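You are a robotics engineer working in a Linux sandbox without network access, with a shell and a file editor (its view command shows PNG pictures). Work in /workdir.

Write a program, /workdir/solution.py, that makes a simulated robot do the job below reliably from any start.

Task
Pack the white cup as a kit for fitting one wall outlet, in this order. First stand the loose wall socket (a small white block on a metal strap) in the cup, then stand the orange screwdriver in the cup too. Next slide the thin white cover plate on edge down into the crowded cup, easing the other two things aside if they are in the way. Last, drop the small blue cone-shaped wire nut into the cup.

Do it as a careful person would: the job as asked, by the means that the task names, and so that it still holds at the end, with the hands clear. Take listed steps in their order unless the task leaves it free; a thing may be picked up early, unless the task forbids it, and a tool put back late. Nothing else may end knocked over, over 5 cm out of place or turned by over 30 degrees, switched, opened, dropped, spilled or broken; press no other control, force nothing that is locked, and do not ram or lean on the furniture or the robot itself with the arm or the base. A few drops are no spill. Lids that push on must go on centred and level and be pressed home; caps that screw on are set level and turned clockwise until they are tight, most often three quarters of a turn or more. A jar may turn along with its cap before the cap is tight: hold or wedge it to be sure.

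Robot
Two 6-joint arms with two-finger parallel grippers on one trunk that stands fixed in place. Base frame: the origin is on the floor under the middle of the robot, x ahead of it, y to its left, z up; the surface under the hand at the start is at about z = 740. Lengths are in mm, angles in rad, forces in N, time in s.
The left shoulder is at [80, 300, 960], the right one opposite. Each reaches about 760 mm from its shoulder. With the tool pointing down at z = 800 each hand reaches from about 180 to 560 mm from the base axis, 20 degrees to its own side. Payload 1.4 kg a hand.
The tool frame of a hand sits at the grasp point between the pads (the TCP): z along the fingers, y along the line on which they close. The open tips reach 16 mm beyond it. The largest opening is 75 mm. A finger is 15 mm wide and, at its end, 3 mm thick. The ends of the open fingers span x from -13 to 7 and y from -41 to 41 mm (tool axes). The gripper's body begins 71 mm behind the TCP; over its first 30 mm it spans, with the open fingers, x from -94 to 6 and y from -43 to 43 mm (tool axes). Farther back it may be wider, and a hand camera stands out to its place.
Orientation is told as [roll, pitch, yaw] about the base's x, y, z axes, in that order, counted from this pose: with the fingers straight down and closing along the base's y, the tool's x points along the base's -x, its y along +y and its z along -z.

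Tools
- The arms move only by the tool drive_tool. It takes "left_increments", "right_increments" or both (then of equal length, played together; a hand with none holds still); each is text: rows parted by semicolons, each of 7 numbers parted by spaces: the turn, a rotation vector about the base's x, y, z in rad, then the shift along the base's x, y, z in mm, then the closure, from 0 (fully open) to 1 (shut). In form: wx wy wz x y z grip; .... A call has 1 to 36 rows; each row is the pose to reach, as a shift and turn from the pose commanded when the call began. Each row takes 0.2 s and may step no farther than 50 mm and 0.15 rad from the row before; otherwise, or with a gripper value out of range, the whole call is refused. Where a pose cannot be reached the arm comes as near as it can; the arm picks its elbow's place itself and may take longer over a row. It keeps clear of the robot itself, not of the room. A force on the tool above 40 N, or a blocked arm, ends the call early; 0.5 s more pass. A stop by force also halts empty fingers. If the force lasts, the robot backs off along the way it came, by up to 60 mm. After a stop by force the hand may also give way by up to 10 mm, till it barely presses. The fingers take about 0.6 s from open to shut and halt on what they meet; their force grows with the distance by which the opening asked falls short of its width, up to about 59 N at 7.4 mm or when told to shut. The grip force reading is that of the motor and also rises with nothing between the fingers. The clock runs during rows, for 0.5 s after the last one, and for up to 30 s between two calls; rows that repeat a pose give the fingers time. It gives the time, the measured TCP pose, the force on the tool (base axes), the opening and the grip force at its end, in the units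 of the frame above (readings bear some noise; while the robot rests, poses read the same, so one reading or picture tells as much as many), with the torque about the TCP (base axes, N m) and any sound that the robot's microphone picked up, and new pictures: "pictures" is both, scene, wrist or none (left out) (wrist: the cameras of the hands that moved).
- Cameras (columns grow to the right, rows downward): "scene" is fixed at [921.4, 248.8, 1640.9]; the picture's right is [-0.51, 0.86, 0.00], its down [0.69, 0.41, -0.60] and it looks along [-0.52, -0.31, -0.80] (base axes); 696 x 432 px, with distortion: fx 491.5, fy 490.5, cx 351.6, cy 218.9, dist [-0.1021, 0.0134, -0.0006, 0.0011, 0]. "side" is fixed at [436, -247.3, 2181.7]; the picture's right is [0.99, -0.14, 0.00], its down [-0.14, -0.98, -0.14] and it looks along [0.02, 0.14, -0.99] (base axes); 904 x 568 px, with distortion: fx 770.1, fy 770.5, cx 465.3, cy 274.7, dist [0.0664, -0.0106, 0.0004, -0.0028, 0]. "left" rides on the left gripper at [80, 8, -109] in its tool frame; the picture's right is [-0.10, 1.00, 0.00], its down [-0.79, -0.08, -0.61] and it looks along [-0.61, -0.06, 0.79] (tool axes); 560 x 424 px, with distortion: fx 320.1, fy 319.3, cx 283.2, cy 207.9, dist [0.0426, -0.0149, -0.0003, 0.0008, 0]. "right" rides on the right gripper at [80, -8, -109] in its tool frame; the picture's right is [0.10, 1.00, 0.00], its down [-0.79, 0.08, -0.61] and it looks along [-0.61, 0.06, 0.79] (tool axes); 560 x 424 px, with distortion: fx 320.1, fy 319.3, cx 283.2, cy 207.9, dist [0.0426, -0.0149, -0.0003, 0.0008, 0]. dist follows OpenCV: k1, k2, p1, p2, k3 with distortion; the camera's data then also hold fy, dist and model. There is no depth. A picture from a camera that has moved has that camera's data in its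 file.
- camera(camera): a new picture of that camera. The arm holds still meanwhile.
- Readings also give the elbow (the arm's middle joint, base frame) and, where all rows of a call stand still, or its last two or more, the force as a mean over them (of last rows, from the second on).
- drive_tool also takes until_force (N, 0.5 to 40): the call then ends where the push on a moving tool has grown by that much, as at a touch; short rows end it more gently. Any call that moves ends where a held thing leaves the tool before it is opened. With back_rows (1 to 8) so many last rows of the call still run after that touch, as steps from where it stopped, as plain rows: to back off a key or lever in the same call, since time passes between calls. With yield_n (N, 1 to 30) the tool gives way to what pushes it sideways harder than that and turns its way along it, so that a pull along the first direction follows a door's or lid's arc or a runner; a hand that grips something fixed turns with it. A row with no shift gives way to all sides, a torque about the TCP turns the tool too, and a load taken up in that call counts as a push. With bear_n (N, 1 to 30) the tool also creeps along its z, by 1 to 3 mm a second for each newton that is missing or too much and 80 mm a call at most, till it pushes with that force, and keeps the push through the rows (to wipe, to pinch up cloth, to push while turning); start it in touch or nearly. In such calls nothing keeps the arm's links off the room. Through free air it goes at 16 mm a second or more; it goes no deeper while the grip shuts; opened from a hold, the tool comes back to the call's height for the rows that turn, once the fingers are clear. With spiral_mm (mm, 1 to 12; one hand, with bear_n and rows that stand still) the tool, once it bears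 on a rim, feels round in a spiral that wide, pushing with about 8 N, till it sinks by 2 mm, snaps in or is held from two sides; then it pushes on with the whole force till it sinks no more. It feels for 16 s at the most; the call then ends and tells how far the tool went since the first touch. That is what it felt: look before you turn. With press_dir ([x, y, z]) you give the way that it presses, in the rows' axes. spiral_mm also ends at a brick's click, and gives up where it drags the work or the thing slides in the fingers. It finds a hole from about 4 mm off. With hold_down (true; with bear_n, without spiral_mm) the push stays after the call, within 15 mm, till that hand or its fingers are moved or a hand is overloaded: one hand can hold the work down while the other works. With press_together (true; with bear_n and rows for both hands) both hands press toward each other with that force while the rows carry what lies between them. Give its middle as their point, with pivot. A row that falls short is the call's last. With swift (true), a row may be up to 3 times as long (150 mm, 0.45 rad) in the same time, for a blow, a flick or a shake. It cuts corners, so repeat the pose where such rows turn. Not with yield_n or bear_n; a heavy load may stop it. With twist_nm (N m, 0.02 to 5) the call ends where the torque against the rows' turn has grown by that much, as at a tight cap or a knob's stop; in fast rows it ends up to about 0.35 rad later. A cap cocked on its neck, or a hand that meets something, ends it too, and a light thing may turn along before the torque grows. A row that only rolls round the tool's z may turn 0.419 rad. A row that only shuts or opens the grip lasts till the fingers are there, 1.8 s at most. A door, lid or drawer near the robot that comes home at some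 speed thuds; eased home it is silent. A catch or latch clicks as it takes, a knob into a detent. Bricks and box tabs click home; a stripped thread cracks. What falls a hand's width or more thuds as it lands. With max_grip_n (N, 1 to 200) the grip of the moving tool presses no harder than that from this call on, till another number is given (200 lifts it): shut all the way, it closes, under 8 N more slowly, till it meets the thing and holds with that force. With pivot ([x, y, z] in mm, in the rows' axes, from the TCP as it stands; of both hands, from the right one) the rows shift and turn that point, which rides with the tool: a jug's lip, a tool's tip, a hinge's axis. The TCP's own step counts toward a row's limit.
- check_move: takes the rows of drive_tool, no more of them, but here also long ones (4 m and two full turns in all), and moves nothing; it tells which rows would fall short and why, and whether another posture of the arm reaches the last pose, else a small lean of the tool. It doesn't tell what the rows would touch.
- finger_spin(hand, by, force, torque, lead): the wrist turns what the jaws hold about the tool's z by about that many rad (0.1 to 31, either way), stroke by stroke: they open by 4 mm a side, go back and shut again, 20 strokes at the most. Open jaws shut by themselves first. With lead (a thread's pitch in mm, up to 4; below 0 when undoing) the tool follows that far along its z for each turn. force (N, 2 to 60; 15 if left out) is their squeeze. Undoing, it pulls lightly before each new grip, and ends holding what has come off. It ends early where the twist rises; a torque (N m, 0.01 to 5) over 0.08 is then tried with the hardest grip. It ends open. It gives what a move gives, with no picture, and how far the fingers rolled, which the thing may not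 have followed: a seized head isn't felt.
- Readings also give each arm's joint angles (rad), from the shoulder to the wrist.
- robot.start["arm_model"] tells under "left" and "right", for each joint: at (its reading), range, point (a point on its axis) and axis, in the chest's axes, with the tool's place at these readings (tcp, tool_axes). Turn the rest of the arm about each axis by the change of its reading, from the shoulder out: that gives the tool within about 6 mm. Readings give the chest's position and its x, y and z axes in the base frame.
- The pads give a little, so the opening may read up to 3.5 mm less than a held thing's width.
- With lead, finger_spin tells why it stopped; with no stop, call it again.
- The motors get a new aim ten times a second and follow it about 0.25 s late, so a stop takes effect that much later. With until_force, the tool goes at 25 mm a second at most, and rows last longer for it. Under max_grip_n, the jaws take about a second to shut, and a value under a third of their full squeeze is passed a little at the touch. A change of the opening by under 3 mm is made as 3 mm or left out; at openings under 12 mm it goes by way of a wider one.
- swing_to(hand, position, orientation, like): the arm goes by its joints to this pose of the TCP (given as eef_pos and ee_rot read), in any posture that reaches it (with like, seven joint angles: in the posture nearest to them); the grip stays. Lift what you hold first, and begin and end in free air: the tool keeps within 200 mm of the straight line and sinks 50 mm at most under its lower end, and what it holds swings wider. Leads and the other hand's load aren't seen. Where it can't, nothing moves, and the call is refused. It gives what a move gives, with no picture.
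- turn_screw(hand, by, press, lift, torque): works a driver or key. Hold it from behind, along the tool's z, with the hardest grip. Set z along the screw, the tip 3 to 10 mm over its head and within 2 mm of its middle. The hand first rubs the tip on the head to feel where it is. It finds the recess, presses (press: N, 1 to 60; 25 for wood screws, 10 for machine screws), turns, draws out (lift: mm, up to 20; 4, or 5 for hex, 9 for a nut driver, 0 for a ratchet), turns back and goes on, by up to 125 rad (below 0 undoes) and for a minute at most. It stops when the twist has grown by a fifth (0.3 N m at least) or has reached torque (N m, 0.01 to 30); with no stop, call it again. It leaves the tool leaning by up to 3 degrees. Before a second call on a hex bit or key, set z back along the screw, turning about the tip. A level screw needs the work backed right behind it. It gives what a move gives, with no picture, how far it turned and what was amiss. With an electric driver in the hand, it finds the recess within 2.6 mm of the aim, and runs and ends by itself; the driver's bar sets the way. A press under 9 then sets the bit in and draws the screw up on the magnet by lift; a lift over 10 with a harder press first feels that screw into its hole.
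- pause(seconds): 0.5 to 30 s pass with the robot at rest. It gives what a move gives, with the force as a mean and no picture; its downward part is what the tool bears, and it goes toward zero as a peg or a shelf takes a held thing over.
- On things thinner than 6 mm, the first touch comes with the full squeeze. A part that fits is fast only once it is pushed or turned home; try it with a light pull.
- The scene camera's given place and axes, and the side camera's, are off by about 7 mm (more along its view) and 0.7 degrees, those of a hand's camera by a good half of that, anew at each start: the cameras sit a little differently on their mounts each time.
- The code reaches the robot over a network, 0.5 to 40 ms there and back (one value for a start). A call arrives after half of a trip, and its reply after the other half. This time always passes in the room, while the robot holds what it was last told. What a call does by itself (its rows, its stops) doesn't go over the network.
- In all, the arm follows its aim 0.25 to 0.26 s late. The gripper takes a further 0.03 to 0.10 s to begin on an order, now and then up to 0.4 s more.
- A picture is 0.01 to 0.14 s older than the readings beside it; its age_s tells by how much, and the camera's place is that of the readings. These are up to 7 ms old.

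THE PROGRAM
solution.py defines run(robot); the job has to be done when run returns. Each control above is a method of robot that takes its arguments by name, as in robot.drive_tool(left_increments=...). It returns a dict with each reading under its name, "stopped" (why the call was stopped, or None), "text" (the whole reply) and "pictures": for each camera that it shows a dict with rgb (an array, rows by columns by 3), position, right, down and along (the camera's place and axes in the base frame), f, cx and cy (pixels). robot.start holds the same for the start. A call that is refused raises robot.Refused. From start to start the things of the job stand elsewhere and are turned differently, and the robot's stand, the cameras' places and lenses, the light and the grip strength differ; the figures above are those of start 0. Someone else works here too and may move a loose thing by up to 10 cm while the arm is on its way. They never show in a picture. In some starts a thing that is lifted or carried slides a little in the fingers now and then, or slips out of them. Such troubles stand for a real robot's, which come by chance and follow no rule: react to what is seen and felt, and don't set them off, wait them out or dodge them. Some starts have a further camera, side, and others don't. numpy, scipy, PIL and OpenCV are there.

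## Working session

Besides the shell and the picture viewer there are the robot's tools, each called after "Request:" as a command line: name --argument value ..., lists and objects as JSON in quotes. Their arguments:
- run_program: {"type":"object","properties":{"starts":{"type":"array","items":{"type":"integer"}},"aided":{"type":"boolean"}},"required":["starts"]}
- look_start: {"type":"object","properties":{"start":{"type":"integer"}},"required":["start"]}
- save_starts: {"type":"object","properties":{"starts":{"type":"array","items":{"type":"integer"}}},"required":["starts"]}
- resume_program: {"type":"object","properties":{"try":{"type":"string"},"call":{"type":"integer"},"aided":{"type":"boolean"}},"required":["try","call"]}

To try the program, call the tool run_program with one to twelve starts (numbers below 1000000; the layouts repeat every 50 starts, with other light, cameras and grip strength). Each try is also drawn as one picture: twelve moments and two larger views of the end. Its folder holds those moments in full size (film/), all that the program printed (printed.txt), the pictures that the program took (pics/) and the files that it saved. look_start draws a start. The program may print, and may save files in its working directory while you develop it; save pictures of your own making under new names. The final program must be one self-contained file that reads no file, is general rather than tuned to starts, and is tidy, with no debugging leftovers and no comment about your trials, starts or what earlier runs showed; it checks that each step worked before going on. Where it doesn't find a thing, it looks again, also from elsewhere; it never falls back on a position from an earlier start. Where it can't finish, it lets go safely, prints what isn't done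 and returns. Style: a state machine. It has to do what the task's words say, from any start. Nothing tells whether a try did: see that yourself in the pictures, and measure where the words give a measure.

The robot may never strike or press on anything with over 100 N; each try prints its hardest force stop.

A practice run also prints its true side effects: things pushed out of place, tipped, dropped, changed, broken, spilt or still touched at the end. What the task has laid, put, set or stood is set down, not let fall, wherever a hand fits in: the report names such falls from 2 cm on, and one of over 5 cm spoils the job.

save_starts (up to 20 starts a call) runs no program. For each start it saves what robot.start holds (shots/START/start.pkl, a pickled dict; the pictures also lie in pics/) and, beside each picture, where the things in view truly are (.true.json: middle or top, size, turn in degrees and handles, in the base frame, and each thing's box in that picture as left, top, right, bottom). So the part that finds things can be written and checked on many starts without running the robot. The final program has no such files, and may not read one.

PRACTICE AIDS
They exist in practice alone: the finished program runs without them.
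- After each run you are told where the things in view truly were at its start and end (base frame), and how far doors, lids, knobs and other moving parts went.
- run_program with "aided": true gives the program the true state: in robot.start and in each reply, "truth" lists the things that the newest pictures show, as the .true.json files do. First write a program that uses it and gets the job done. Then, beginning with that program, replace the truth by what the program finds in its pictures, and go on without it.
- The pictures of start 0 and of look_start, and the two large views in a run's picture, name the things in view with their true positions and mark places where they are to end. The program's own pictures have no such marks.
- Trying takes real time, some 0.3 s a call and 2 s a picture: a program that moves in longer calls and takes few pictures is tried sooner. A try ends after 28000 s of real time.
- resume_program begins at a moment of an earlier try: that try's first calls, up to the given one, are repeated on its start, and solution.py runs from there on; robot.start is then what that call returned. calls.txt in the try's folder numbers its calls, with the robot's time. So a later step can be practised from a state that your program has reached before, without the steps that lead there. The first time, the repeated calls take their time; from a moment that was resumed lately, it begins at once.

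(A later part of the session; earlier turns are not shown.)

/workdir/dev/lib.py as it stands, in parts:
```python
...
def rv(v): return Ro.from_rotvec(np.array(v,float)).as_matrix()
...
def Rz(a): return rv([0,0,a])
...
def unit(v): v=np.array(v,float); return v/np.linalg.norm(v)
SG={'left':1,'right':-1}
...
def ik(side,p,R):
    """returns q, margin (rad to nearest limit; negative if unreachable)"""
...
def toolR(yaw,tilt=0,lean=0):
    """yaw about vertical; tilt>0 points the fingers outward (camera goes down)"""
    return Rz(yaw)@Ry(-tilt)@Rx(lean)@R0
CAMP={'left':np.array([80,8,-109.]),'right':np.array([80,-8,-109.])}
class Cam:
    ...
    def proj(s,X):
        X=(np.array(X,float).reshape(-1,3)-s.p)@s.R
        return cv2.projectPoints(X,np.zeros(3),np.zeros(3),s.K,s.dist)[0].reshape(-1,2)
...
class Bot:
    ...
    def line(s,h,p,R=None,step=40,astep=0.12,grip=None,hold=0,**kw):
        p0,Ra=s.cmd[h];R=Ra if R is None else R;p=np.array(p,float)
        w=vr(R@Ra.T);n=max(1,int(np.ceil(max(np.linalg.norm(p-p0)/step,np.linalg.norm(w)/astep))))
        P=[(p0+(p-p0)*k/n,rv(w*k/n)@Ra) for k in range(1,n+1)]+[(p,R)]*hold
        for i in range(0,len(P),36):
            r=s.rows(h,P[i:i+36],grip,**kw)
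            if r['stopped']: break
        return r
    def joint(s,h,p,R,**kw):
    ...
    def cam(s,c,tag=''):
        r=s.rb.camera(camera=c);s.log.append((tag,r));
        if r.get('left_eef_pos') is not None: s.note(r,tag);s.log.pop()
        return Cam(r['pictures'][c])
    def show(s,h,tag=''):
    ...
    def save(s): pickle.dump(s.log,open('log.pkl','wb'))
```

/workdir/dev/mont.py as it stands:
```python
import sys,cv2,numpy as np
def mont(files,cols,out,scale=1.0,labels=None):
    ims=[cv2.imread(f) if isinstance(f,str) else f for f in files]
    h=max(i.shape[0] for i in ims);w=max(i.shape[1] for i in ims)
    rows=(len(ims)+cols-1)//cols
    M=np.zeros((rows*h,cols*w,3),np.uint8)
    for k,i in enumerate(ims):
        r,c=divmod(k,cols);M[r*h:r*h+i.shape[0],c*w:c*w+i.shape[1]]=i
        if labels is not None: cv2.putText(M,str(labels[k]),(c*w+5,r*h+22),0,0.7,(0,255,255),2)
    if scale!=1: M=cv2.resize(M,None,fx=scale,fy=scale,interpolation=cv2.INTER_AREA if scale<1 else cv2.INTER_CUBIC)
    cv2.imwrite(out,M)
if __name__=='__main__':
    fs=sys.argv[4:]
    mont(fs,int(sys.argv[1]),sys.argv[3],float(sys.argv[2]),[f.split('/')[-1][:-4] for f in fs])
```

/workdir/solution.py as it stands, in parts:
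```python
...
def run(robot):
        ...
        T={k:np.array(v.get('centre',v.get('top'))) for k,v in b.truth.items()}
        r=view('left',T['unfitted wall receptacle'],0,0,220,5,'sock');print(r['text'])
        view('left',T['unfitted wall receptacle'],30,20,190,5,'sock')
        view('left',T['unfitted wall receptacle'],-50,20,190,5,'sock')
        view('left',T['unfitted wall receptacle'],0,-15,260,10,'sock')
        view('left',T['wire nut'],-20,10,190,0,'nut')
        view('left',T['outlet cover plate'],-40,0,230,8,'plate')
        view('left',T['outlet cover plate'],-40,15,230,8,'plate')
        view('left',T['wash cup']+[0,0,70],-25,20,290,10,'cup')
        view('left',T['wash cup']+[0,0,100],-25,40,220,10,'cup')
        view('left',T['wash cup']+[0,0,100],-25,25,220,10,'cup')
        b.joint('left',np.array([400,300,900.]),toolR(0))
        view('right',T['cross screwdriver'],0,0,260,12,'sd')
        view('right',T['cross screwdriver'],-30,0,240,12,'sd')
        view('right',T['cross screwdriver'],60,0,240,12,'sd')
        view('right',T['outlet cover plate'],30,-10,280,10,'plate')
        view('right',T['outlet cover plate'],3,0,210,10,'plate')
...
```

View /workdir/dev/m1.png

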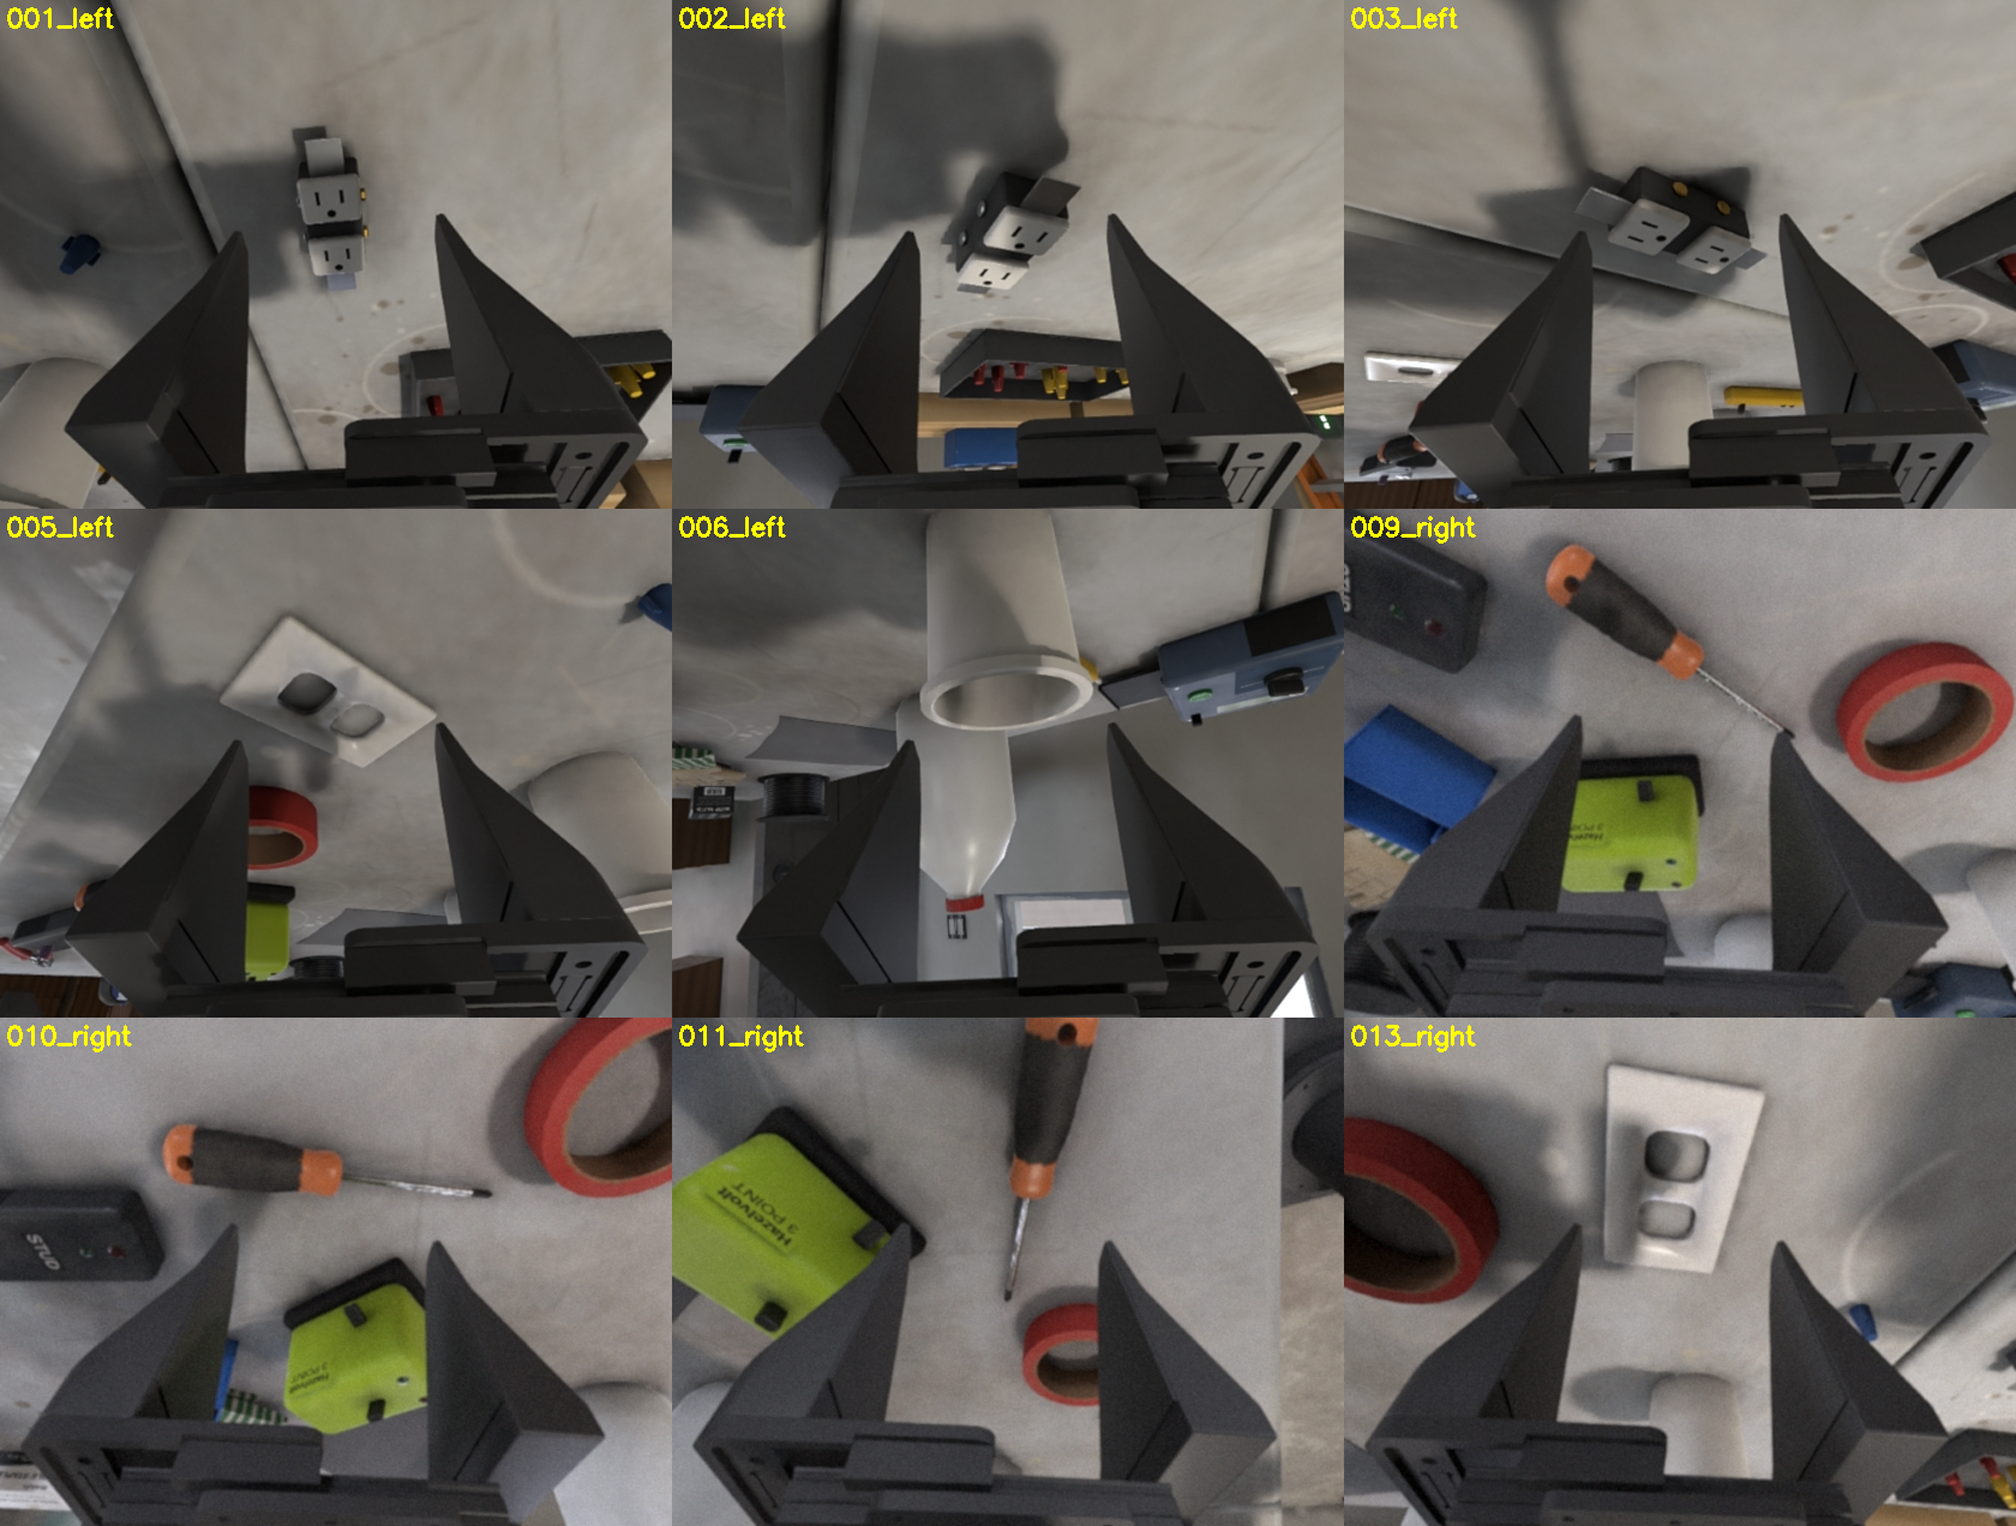

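```bash
cd /workdir; cat > dev/viz.py <<'E'
import sys;sys.path.insert(0,'/workdir/dev')
from lib import *
from mont import mont
def circ(r,z,n=48): a=np.linspace(0,2*np.pi,n+1);return np.c_[r*np.cos(a),r*np.sin(a),np.full(n+1,z)]
def rect(a,b,z,cx=0,cy=0): return np.array([[cx-a/2,cy-b/2,z],[cx+a/2,cy-b/2,z],[cx+a/2,cy+b/2,z],[cx-a/2,cy+b/2,z],[cx-a/2,cy-b/2,z]])
def shapes(t):
    n=t['name']
    if n=='wash cup': c=np.array(t['top'])-[0,0,4];L=[circ(45,110),circ(39,110),circ(38,0)]
    elif 'size' in t and 'centre' in t:
        c=np.array(t['centre']);a,b,h=t['size'];L=[rect(a,b,h/2),rect(a,b,-h/2)]
    else: return []
    return [l@Rz(np.radians(t['yaw'])).T+c for l in L]
def draw(cam,lines,s=2,col=(0,255,0),im=None):
    if im is None: im=cv2.resize(cam.rgb[:,:,::-1],None,fx=s,fy=s,interpolation=cv2.INTER_CUBIC)
    for l in lines:
        if ((np.array(l)-cam.p)@cam.R[:,2]).min()<20: continue
        uv=(cam.proj(l)+.5)*s-.5
        if np.abs(uv).max()>1e4: continue
        cv2.polylines(im,[np.round(uv*16).astype(np.int32)],False,col,1,cv2.LINE_AA,4)
    return im
def crop(rgb,x0,y0,x1,y1,s,gain=1.0,grid=10):
    im=cv2.resize(np.clip(rgb[y0:y1,x0:x1,::-1]*float(gain),0,255).astype(np.uint8),None,fx=s,fy=s,interpolation=cv2.INTER_CUBIC)
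    for x in range((x0//grid+1)*grid,x1,grid):
        X=int((x-x0+.5)*s);cv2.line(im,(X,0),(X,8),(0,255,255));
        if x%(2*grid)==0: cv2.putText(im,str(x),(X-12,20),0,.4,(0,255,255))
    for y in range((y0//grid+1)*grid,y1,grid):
        Y=int((y-y0+.5)*s);cv2.line(im,(0,Y),(8,Y),(0,255,255))
        if y%(2*grid)==0: cv2.putText(im,str(y),(9,Y+4),0,.4,(0,255,255))
    return im
def pics(run):
    L=pickle.load(open(run+'/log.pkl','rb'))
    return [(tag,c,Cam(p),r) for tag,r in L for c,p in (r.get('pictures') or {}).items()]
E
python3 - <<'E'
import sys;sys.path.insert(0,'/workdir/dev')
from viz import *
P=pics('runs/003_start0')
T=P[0][3]['truth']
lines=[l for t in T for l in shapes(t)]
ims=[draw(c,lines,1.2) for tag,n,c,r in P[4:13]]
mont(ims,3,'dev/m1.png',0.8)
mont([crop(P[8][2].rgb,190,0,370,200,5,1.3),crop(P[12][2].rgb,200,25,380,225,5),crop(P[4][2].rgb,220,95,340,255,5,1.4),crop(P[6][2].rgb,180,120,370,250,5,1.5)],2,'dev/m2.png')
E
```

```text
(no output)
```

View /workdir/dev/m1.png

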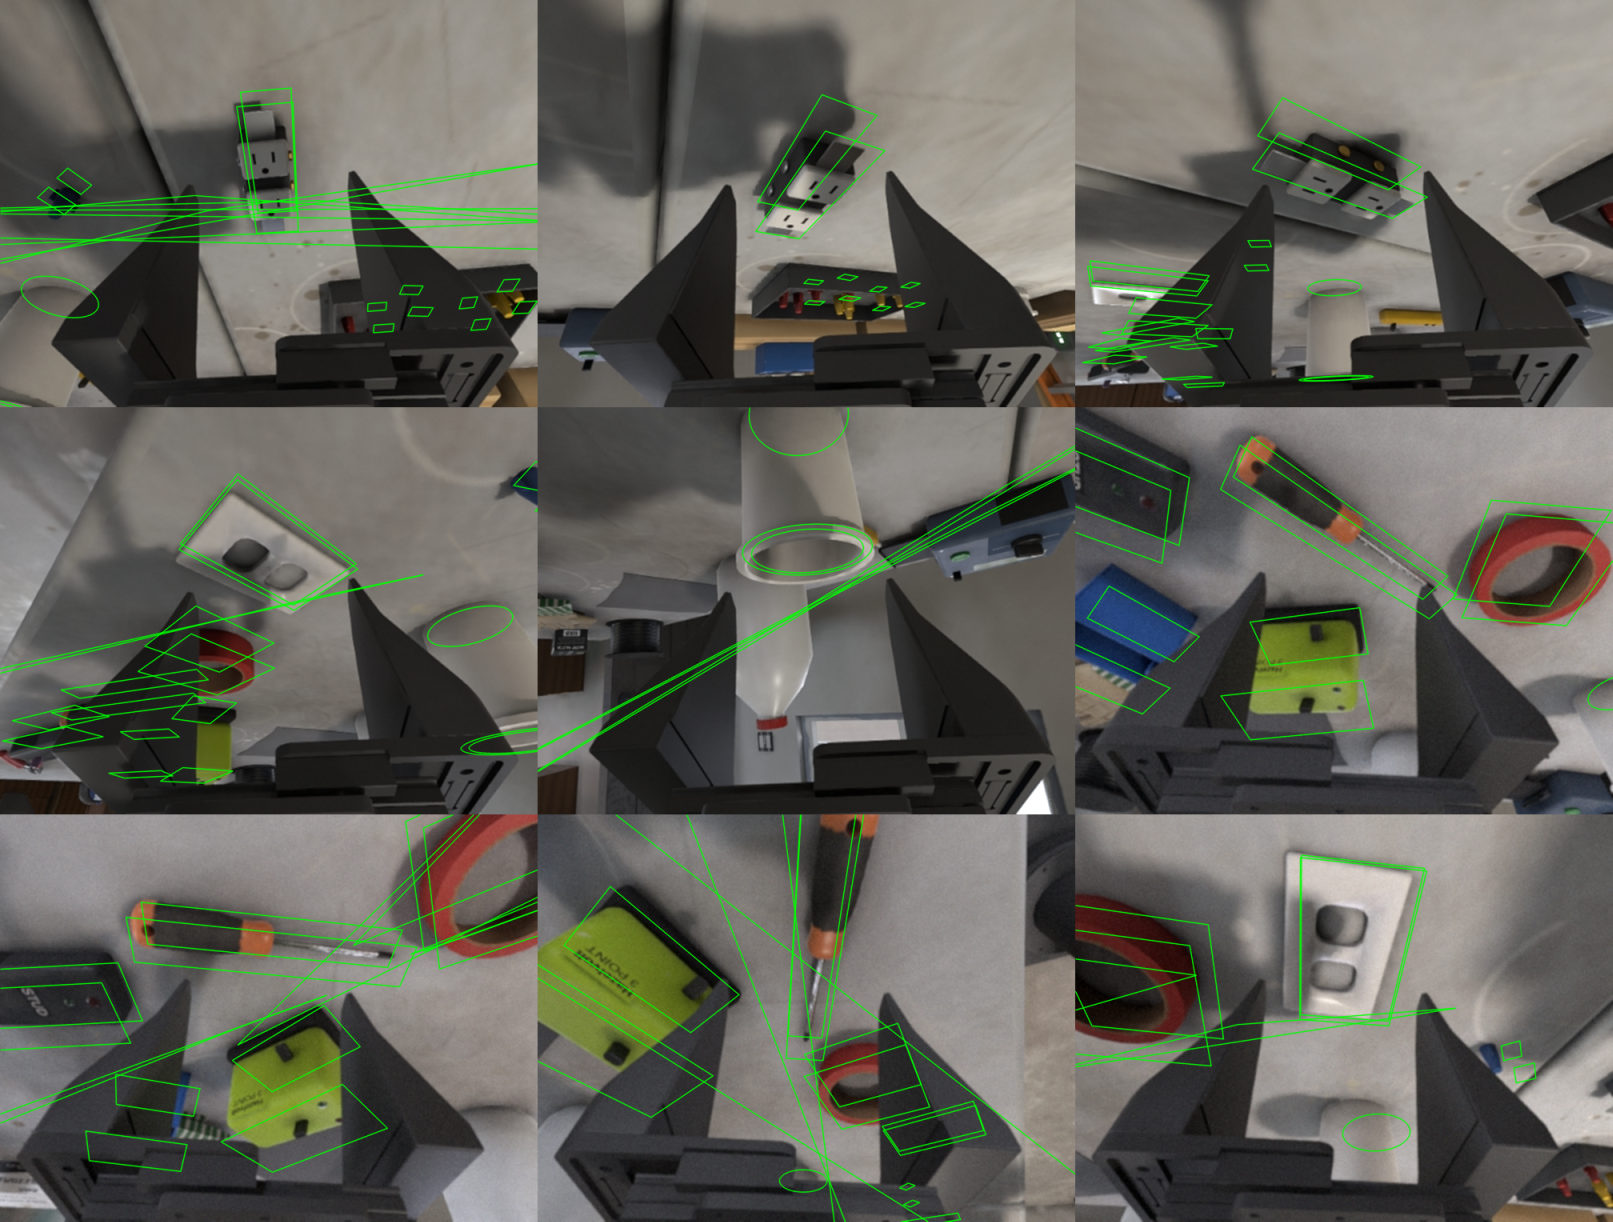

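View /workdir/dev/m2.png

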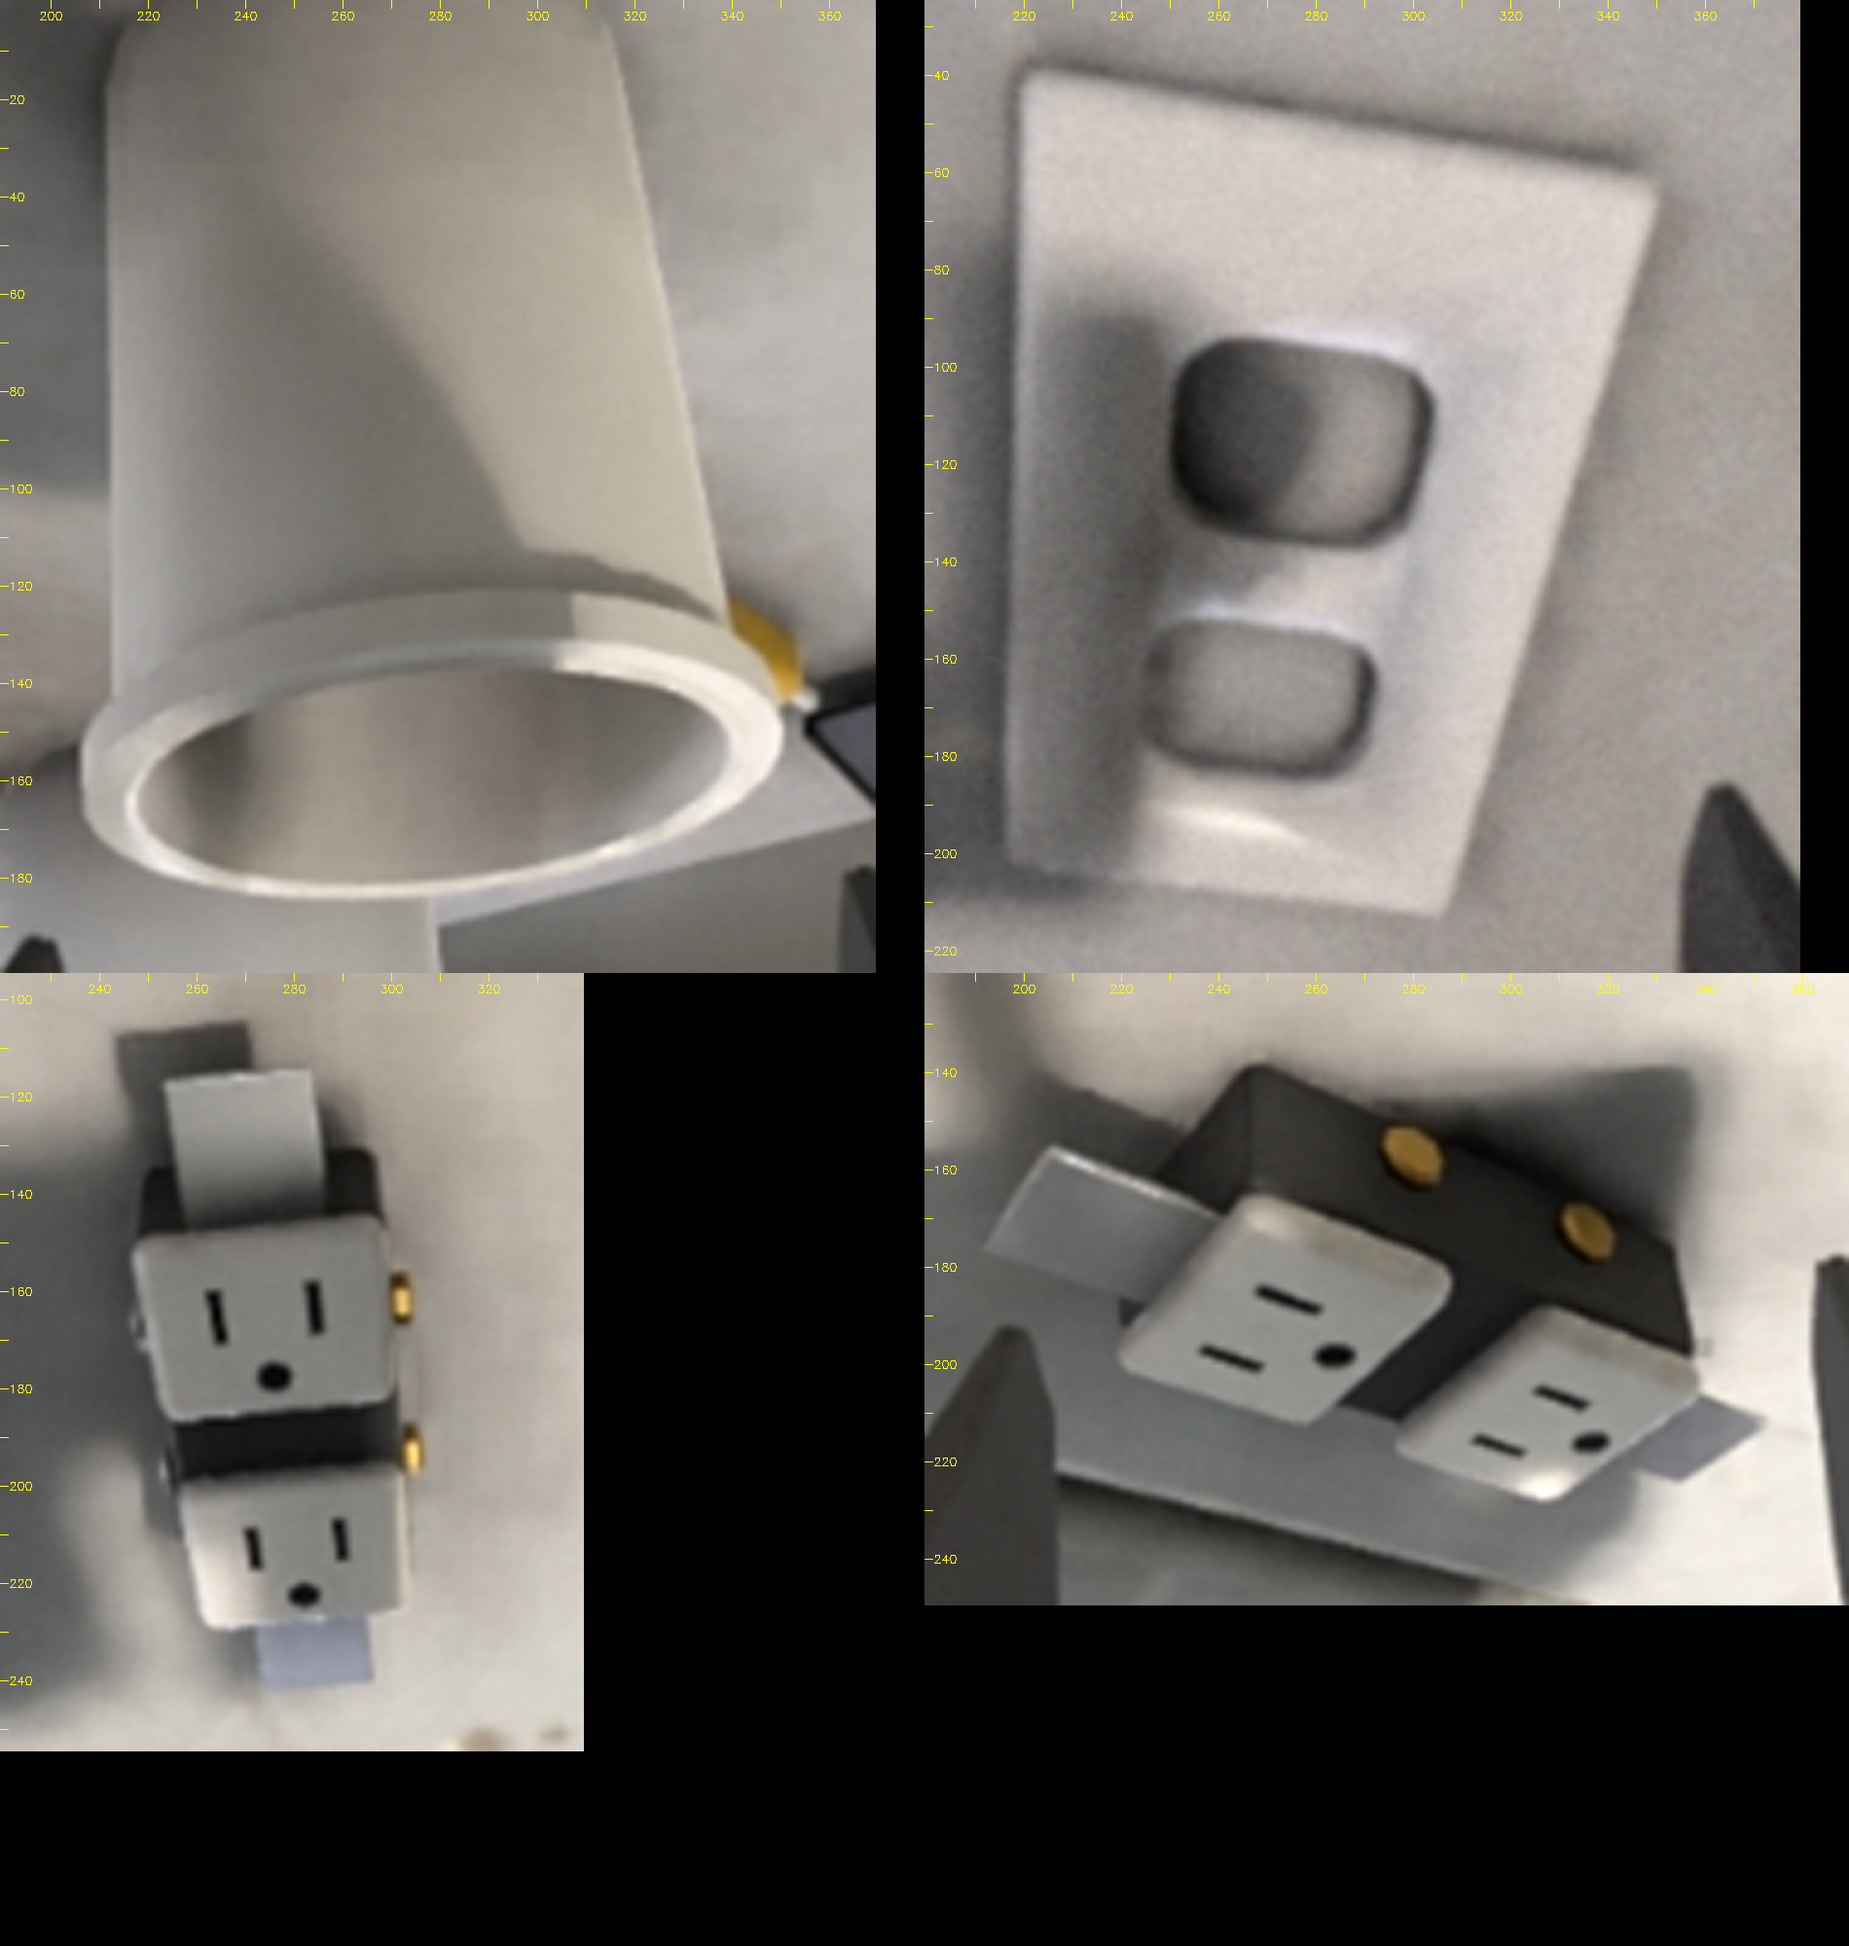

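```bash
cd /workdir; cat > dev/truths.py <<'E'
import pickle,json,glob,numpy as np
NM={'wash cup':'cup','brush cup':'cup','unfitted wall receptacle':'socket','cross screwdriver':'driver','outlet cover plate':'plate','wire nut':'nut','flagging tape':'tape','laser level':'laser'}
def pick(things,T=None):
    T={} if T is None else T
    for t in things:
        if t['name']=='wire nut' and t['centre'][2]>753.5 and t['centre'][2]<757 and t['centre'][0]>590 and t['centre'][1]>240: continue
        if t['name'] in NM: T[NM[t['name']]]=(np.array(t.get('centre',t.get('top'))),np.radians(t['yaw']))
    return T
def truth(s):
    T={}
    for f in glob.glob(f'/workdir/shots/{s}/pics/*.true.json'): pick(json.load(open(f))['things'],T)
    return T
E
python3 - <<'E'
import sys;sys.path.insert(0,'/workdir/dev')
from viz import *
from truths import *
# insertion reach range per phi and height
for phi in (30,40,45,50,55,60,65,70,80,90):
    o=[]
    for z in (835,865,900,960,1030):
        ok=[r for r in range(250,800,5) if ik('left',[60+r,300,z],toolR(0,np.radians(phi)))[1]>0.08]
        o.append((z,min(ok),max(ok)))
    print(phi,o)
def gR(u,phi):
    z=np.cos(phi)*u-np.sin(phi)*np.array([0,0,1]);x=np.sin(phi)*u+np.cos(phi)*np.array([0,0,1]);return np.c_[x,np.cross(z,x),z]
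for s in range(40):
    T=truth(s)
    if 'cup' not in T: continue
    c=T['cup'][0];out='%2d r=%d/%d '%(s,np.hypot(c[0]-60,c[1]-300),np.hypot(c[0]-60,c[1]+300))
    for n,back,zs in (('socket',25,(835,950)),('driver',50,(905,1030)),('plate',47,(865,970))):
        o={}
        for h in SG:
            az=np.arctan2(c[1]-300*SG[h],c[0]-60)
            for phi in range(45,95,5):
                if min(ik(h,[c[0],c[1],z],toolR(az,np.radians(phi)))[1] for z in zs)<0.08: continue
                p,y=T[n]
                for a in ([y] if n=='driver' else [y+np.pi/2,y-np.pi/2]):
                    u=np.array([np.cos(a),np.sin(a),0]);R=gR(u,np.radians(phi))
                    if min(ik(h,p-u*back+[0,0,dz],R)[1] for dz in (0,70))>0.08: o.setdefault(h[0],set()).add(phi)
        out+=' | %s %-18s'%(n,' '.join('%s%d-%d'%(h,min(v),max(v)) for h,v in o.items()))
    print(out)
E
```

```text
30 [(835, 250, 605), (865, 250, 595), (900, 250, 585), (960, 250, 560), (1030, 250, 520)]
40 [(835, 250, 645), (865, 250, 640), (900, 250, 630), (960, 250, 610), (1030, 250, 570)]
45 [(835, 250, 665), (865, 250, 660), (900, 250, 650), (960, 250, 630), (1030, 250, 595)]
50 [(835, 260, 685), (865, 250, 680), (900, 250, 675), (960, 250, 655), (1030, 250, 620)]
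55 [(835, 285, 705), (865, 265, 700), (900, 250, 690), (960, 250, 675), (1030, 250, 645)]
60 [(835, 310, 720), (865, 295, 715), (900, 250, 710), (960, 250, 695), (1030, 250, 665)]
65 [(835, 325, 730), (865, 315, 730), (900, 290, 725), (960, 250, 715), (1030, 250, 685)]
70 [(835, 340, 745), (865, 335, 745), (900, 315, 740), (960, 250, 730), (1030, 250, 705)]
80 [(835, 460, 760), (865, 410, 760), (900, 355, 760), (960, 315, 755), (1030, 250, 740)]
90 [(835, 565, 765), (865, 540, 770), (900, 495, 775), (960, 360, 770), (1030, 250, 760)]
 0 r=693/692  | socket                    | driver r70-90             | plate                   
 1 r=595/679  | socket                    | driver r65-90             | plate l85-90 r60-90     
 2 r=577/699  | socket l85-90             | driver r70-90             | plate l85-90 r65-90     
 3 r=517/680  | socket                    | driver r70-90             | plate l75-85            
 4 r=408/610  | socket l75-75             | driver                    | plate l45-80 r80-90     
 5 r=568/638  | socket                    | driver r55-90             | plate l45-90 r90-90     
 6 r=480/715  | socket                    | driver                    | plate l65-85 r70-75     
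 7 r=621/703  | socket l45-90             | driver r70-90             | plate l45-90            
 8 r=579/646  | socket l45-90             | driver r55-90             | plate l45-90            
 9 r=559/733  | socket l45-85             | driver r80-90             | plate l45-90            
10 r=550/663  | socket l45-85             | driver                    | plate l85-90 r55-90     
11 r=615/736  | socket l45-90             | driver r80-85             | plate l75-90            
12 r=578/788  | socket l45-90             | driver                    | plate l45-90            
13 r=418/770  | socket l45-75             | driver                    | plate l45-80            
14 r=608/751  | socket l70-90             | driver r85-90             | plate l45-90            
15 r=545/758  | socket l45-85             | driver r90-90             | plate l45-90            
16 r=544/849  | socket l75-85             | driver                    | plate l45-90            
17 r=524/515  | socket l80-85             | driver r45-90             | plate l70-85 r45-85     
18 r=541/590  | socket l80-85             | driver r50-90             | plate l90-90 r45-90     
19 r=657/705  | socket l50-90             | driver r70-90             | plate                   
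20 r=589/711  | socket l85-90             | driver                    | plate l90-90            
21 r=602/594  | socket l45-90             | driver                    | plate l45-90            
22 r=509/619  | socket l65-80             | driver r70-90             | plate l45-85            
23 r=521/609  | socket l45-85             | driver l45-90             | plate l45-85            
24 r=634/688  | socket                    | driver r65-90             | plate                   
25 r=507/617  | socket l45-80             | driver r60-90             | plate r75-90            
26 r=698/669  | socket l75-90             | driver r75-90             | plate r55-90            
27 r=706/591  | socket l75-90 r45-90      | driver r75-90             | plate r45-90            
28 r=499/669  | socket l75-80             | driver r65-90             | plate l45-85            
29 r=562/620  | socket l90-90             | driver                    | plate l90-90 r45-90     
30 r=559/711  | socket l45-85             | driver r75-90             | plate l45-90            
31 r=510/761  | socket l45-80             | driver l45-50             | plate l45-85            
32 r=658/597  | socket                    | driver                    | plate l55-90 r90-90     
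33 r=663/701  | socket                    | driver                    | plate                   
34 r=483/704  | socket                    | driver r70-90             | plate l45-85            
35 r=475/588  | socket l45-80             | driver r45-90             | plate                   
36 r=448/614  | socket                    | driver l45-85 r80-90      | plate l45-80            
37 r=484/612  | socket l75-80             | driver                    | plate l45-85 r80-90     
38 r=532/655  | socket l75-85             | driver r60-90             | plate l80-85 r55-90     
39 r=535/622  | socket l45-85             | driver r55-90             | plate r45-90            
```

```bash
cd /workdir; cat >> dev/lib.py <<'E'
def gR(u,phi):
    z=np.cos(phi)*u-np.sin(phi)*np.array([0,0,1]);x=np.sin(phi)*u+np.cos(phi)*np.array([0,0,1]);return np.c_[x,np.cross(z,x),z]
def hor(a): return np.array([np.cos(a),np.sin(a),0.])
def azim(h,p): return np.arctan2(p[1]-300*SG[h],p[0]-60)
def camaxis(h,up): return rv([0,np.radians(up),0])@unit([-0.61,-0.06*SG[h],0.79])
E
cat > solution.py <<'E'
import sys,os
sys.path.insert(0,'/workdir/dev')
from lib import *
from truths import pick
def run(robot):
    b=Bot(robot)
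    rng=np.random.default_rng(int(robot.start['left_eef_pos'][1]*10))
    T=pick(robot.start['truth'])
    try:
        def go(h,p,R,tag):
            r=b.joint(h,np.array(p,float),R,tag=tag,pictures='wrist');pick(r.get('truth') or [],T)
        for h in SG: b.joint(h,np.array([260,380*SG[h],985.]),toolR(0))
        for c in ('scene','side','left','right'): pick(b.cam(c,'survey') and b.r.get('truth') or b.log[-1][1]['truth'],T)
        for h in SG:
            go(h,[310,120*SG[h],985],toolR(-0.2*SG[h]),'survey')
            b.line(h,*b.cmd[h],grip=1,hold=4,tag='closed',pictures='wrist')
            b.line(h,*b.cmd[h],grip=0,hold=4)
            if h=='left': go(h,[430,250,985],toolR(-0.2,0.15),'survey')
            else: go(h,[430,-200,985],toolR(0.3,0.15),'survey')
            for n in (('socket','nut','plate','cup') if h=='left' else ('plate','driver','cup')):
                if n not in T: continue
                tgt=T[n][0].copy()
                if n=='cup': tgt[2]=850
                k=0
                for _ in range(400):
                    R=toolR(azim(h,tgt)+rng.uniform(-1.9,1.9)*(0.2 if n=='cup' else 1),rng.uniform(-0.6,0.6) if n!='cup' else rng.uniform(0,0.9))
                    d=rng.uniform(150,280) if n!='cup' else rng.uniform(190,330)
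                    p=tgt-R@camaxis(h,rng.uniform(0,16))*d-R@CAMP[h]
                    if ik(h,p,R)[1]<0.1 or p[2]<(890 if n=='cup' else 800) or p[0]<250: continue
                    if n!='cup' and any(np.linalg.norm((p-T[o][0])[:2])<170 and p[2]<885 for o in ('cup','laser') if o in T): continue
                    p0,Ra=b.cmd[h]
                    up=np.array([p[0],p[1],max(p[2],900)]);up0=np.array([p0[0],p0[1],max(p0[2],900)])
                    if ik(h,up,R)[1]<0.05: continue
                    if p0[2]<899: b.line(h,up0)
                    b.joint(h,up,R)
                    go(h,p,R,n);k+=1
                    if k==(3 if n in('plate','socket') else 2): break
            p0,Ra=b.cmd[h];b.line(h,[p0[0],p0[1],max(p0[2],905)])
            b.joint(h,np.array([260,380*SG[h],985.]),toolR(0))
    finally:
        b.save();pickle.dump(T,open('T.pkl','wb'))
E
```

```text
(no output)
```

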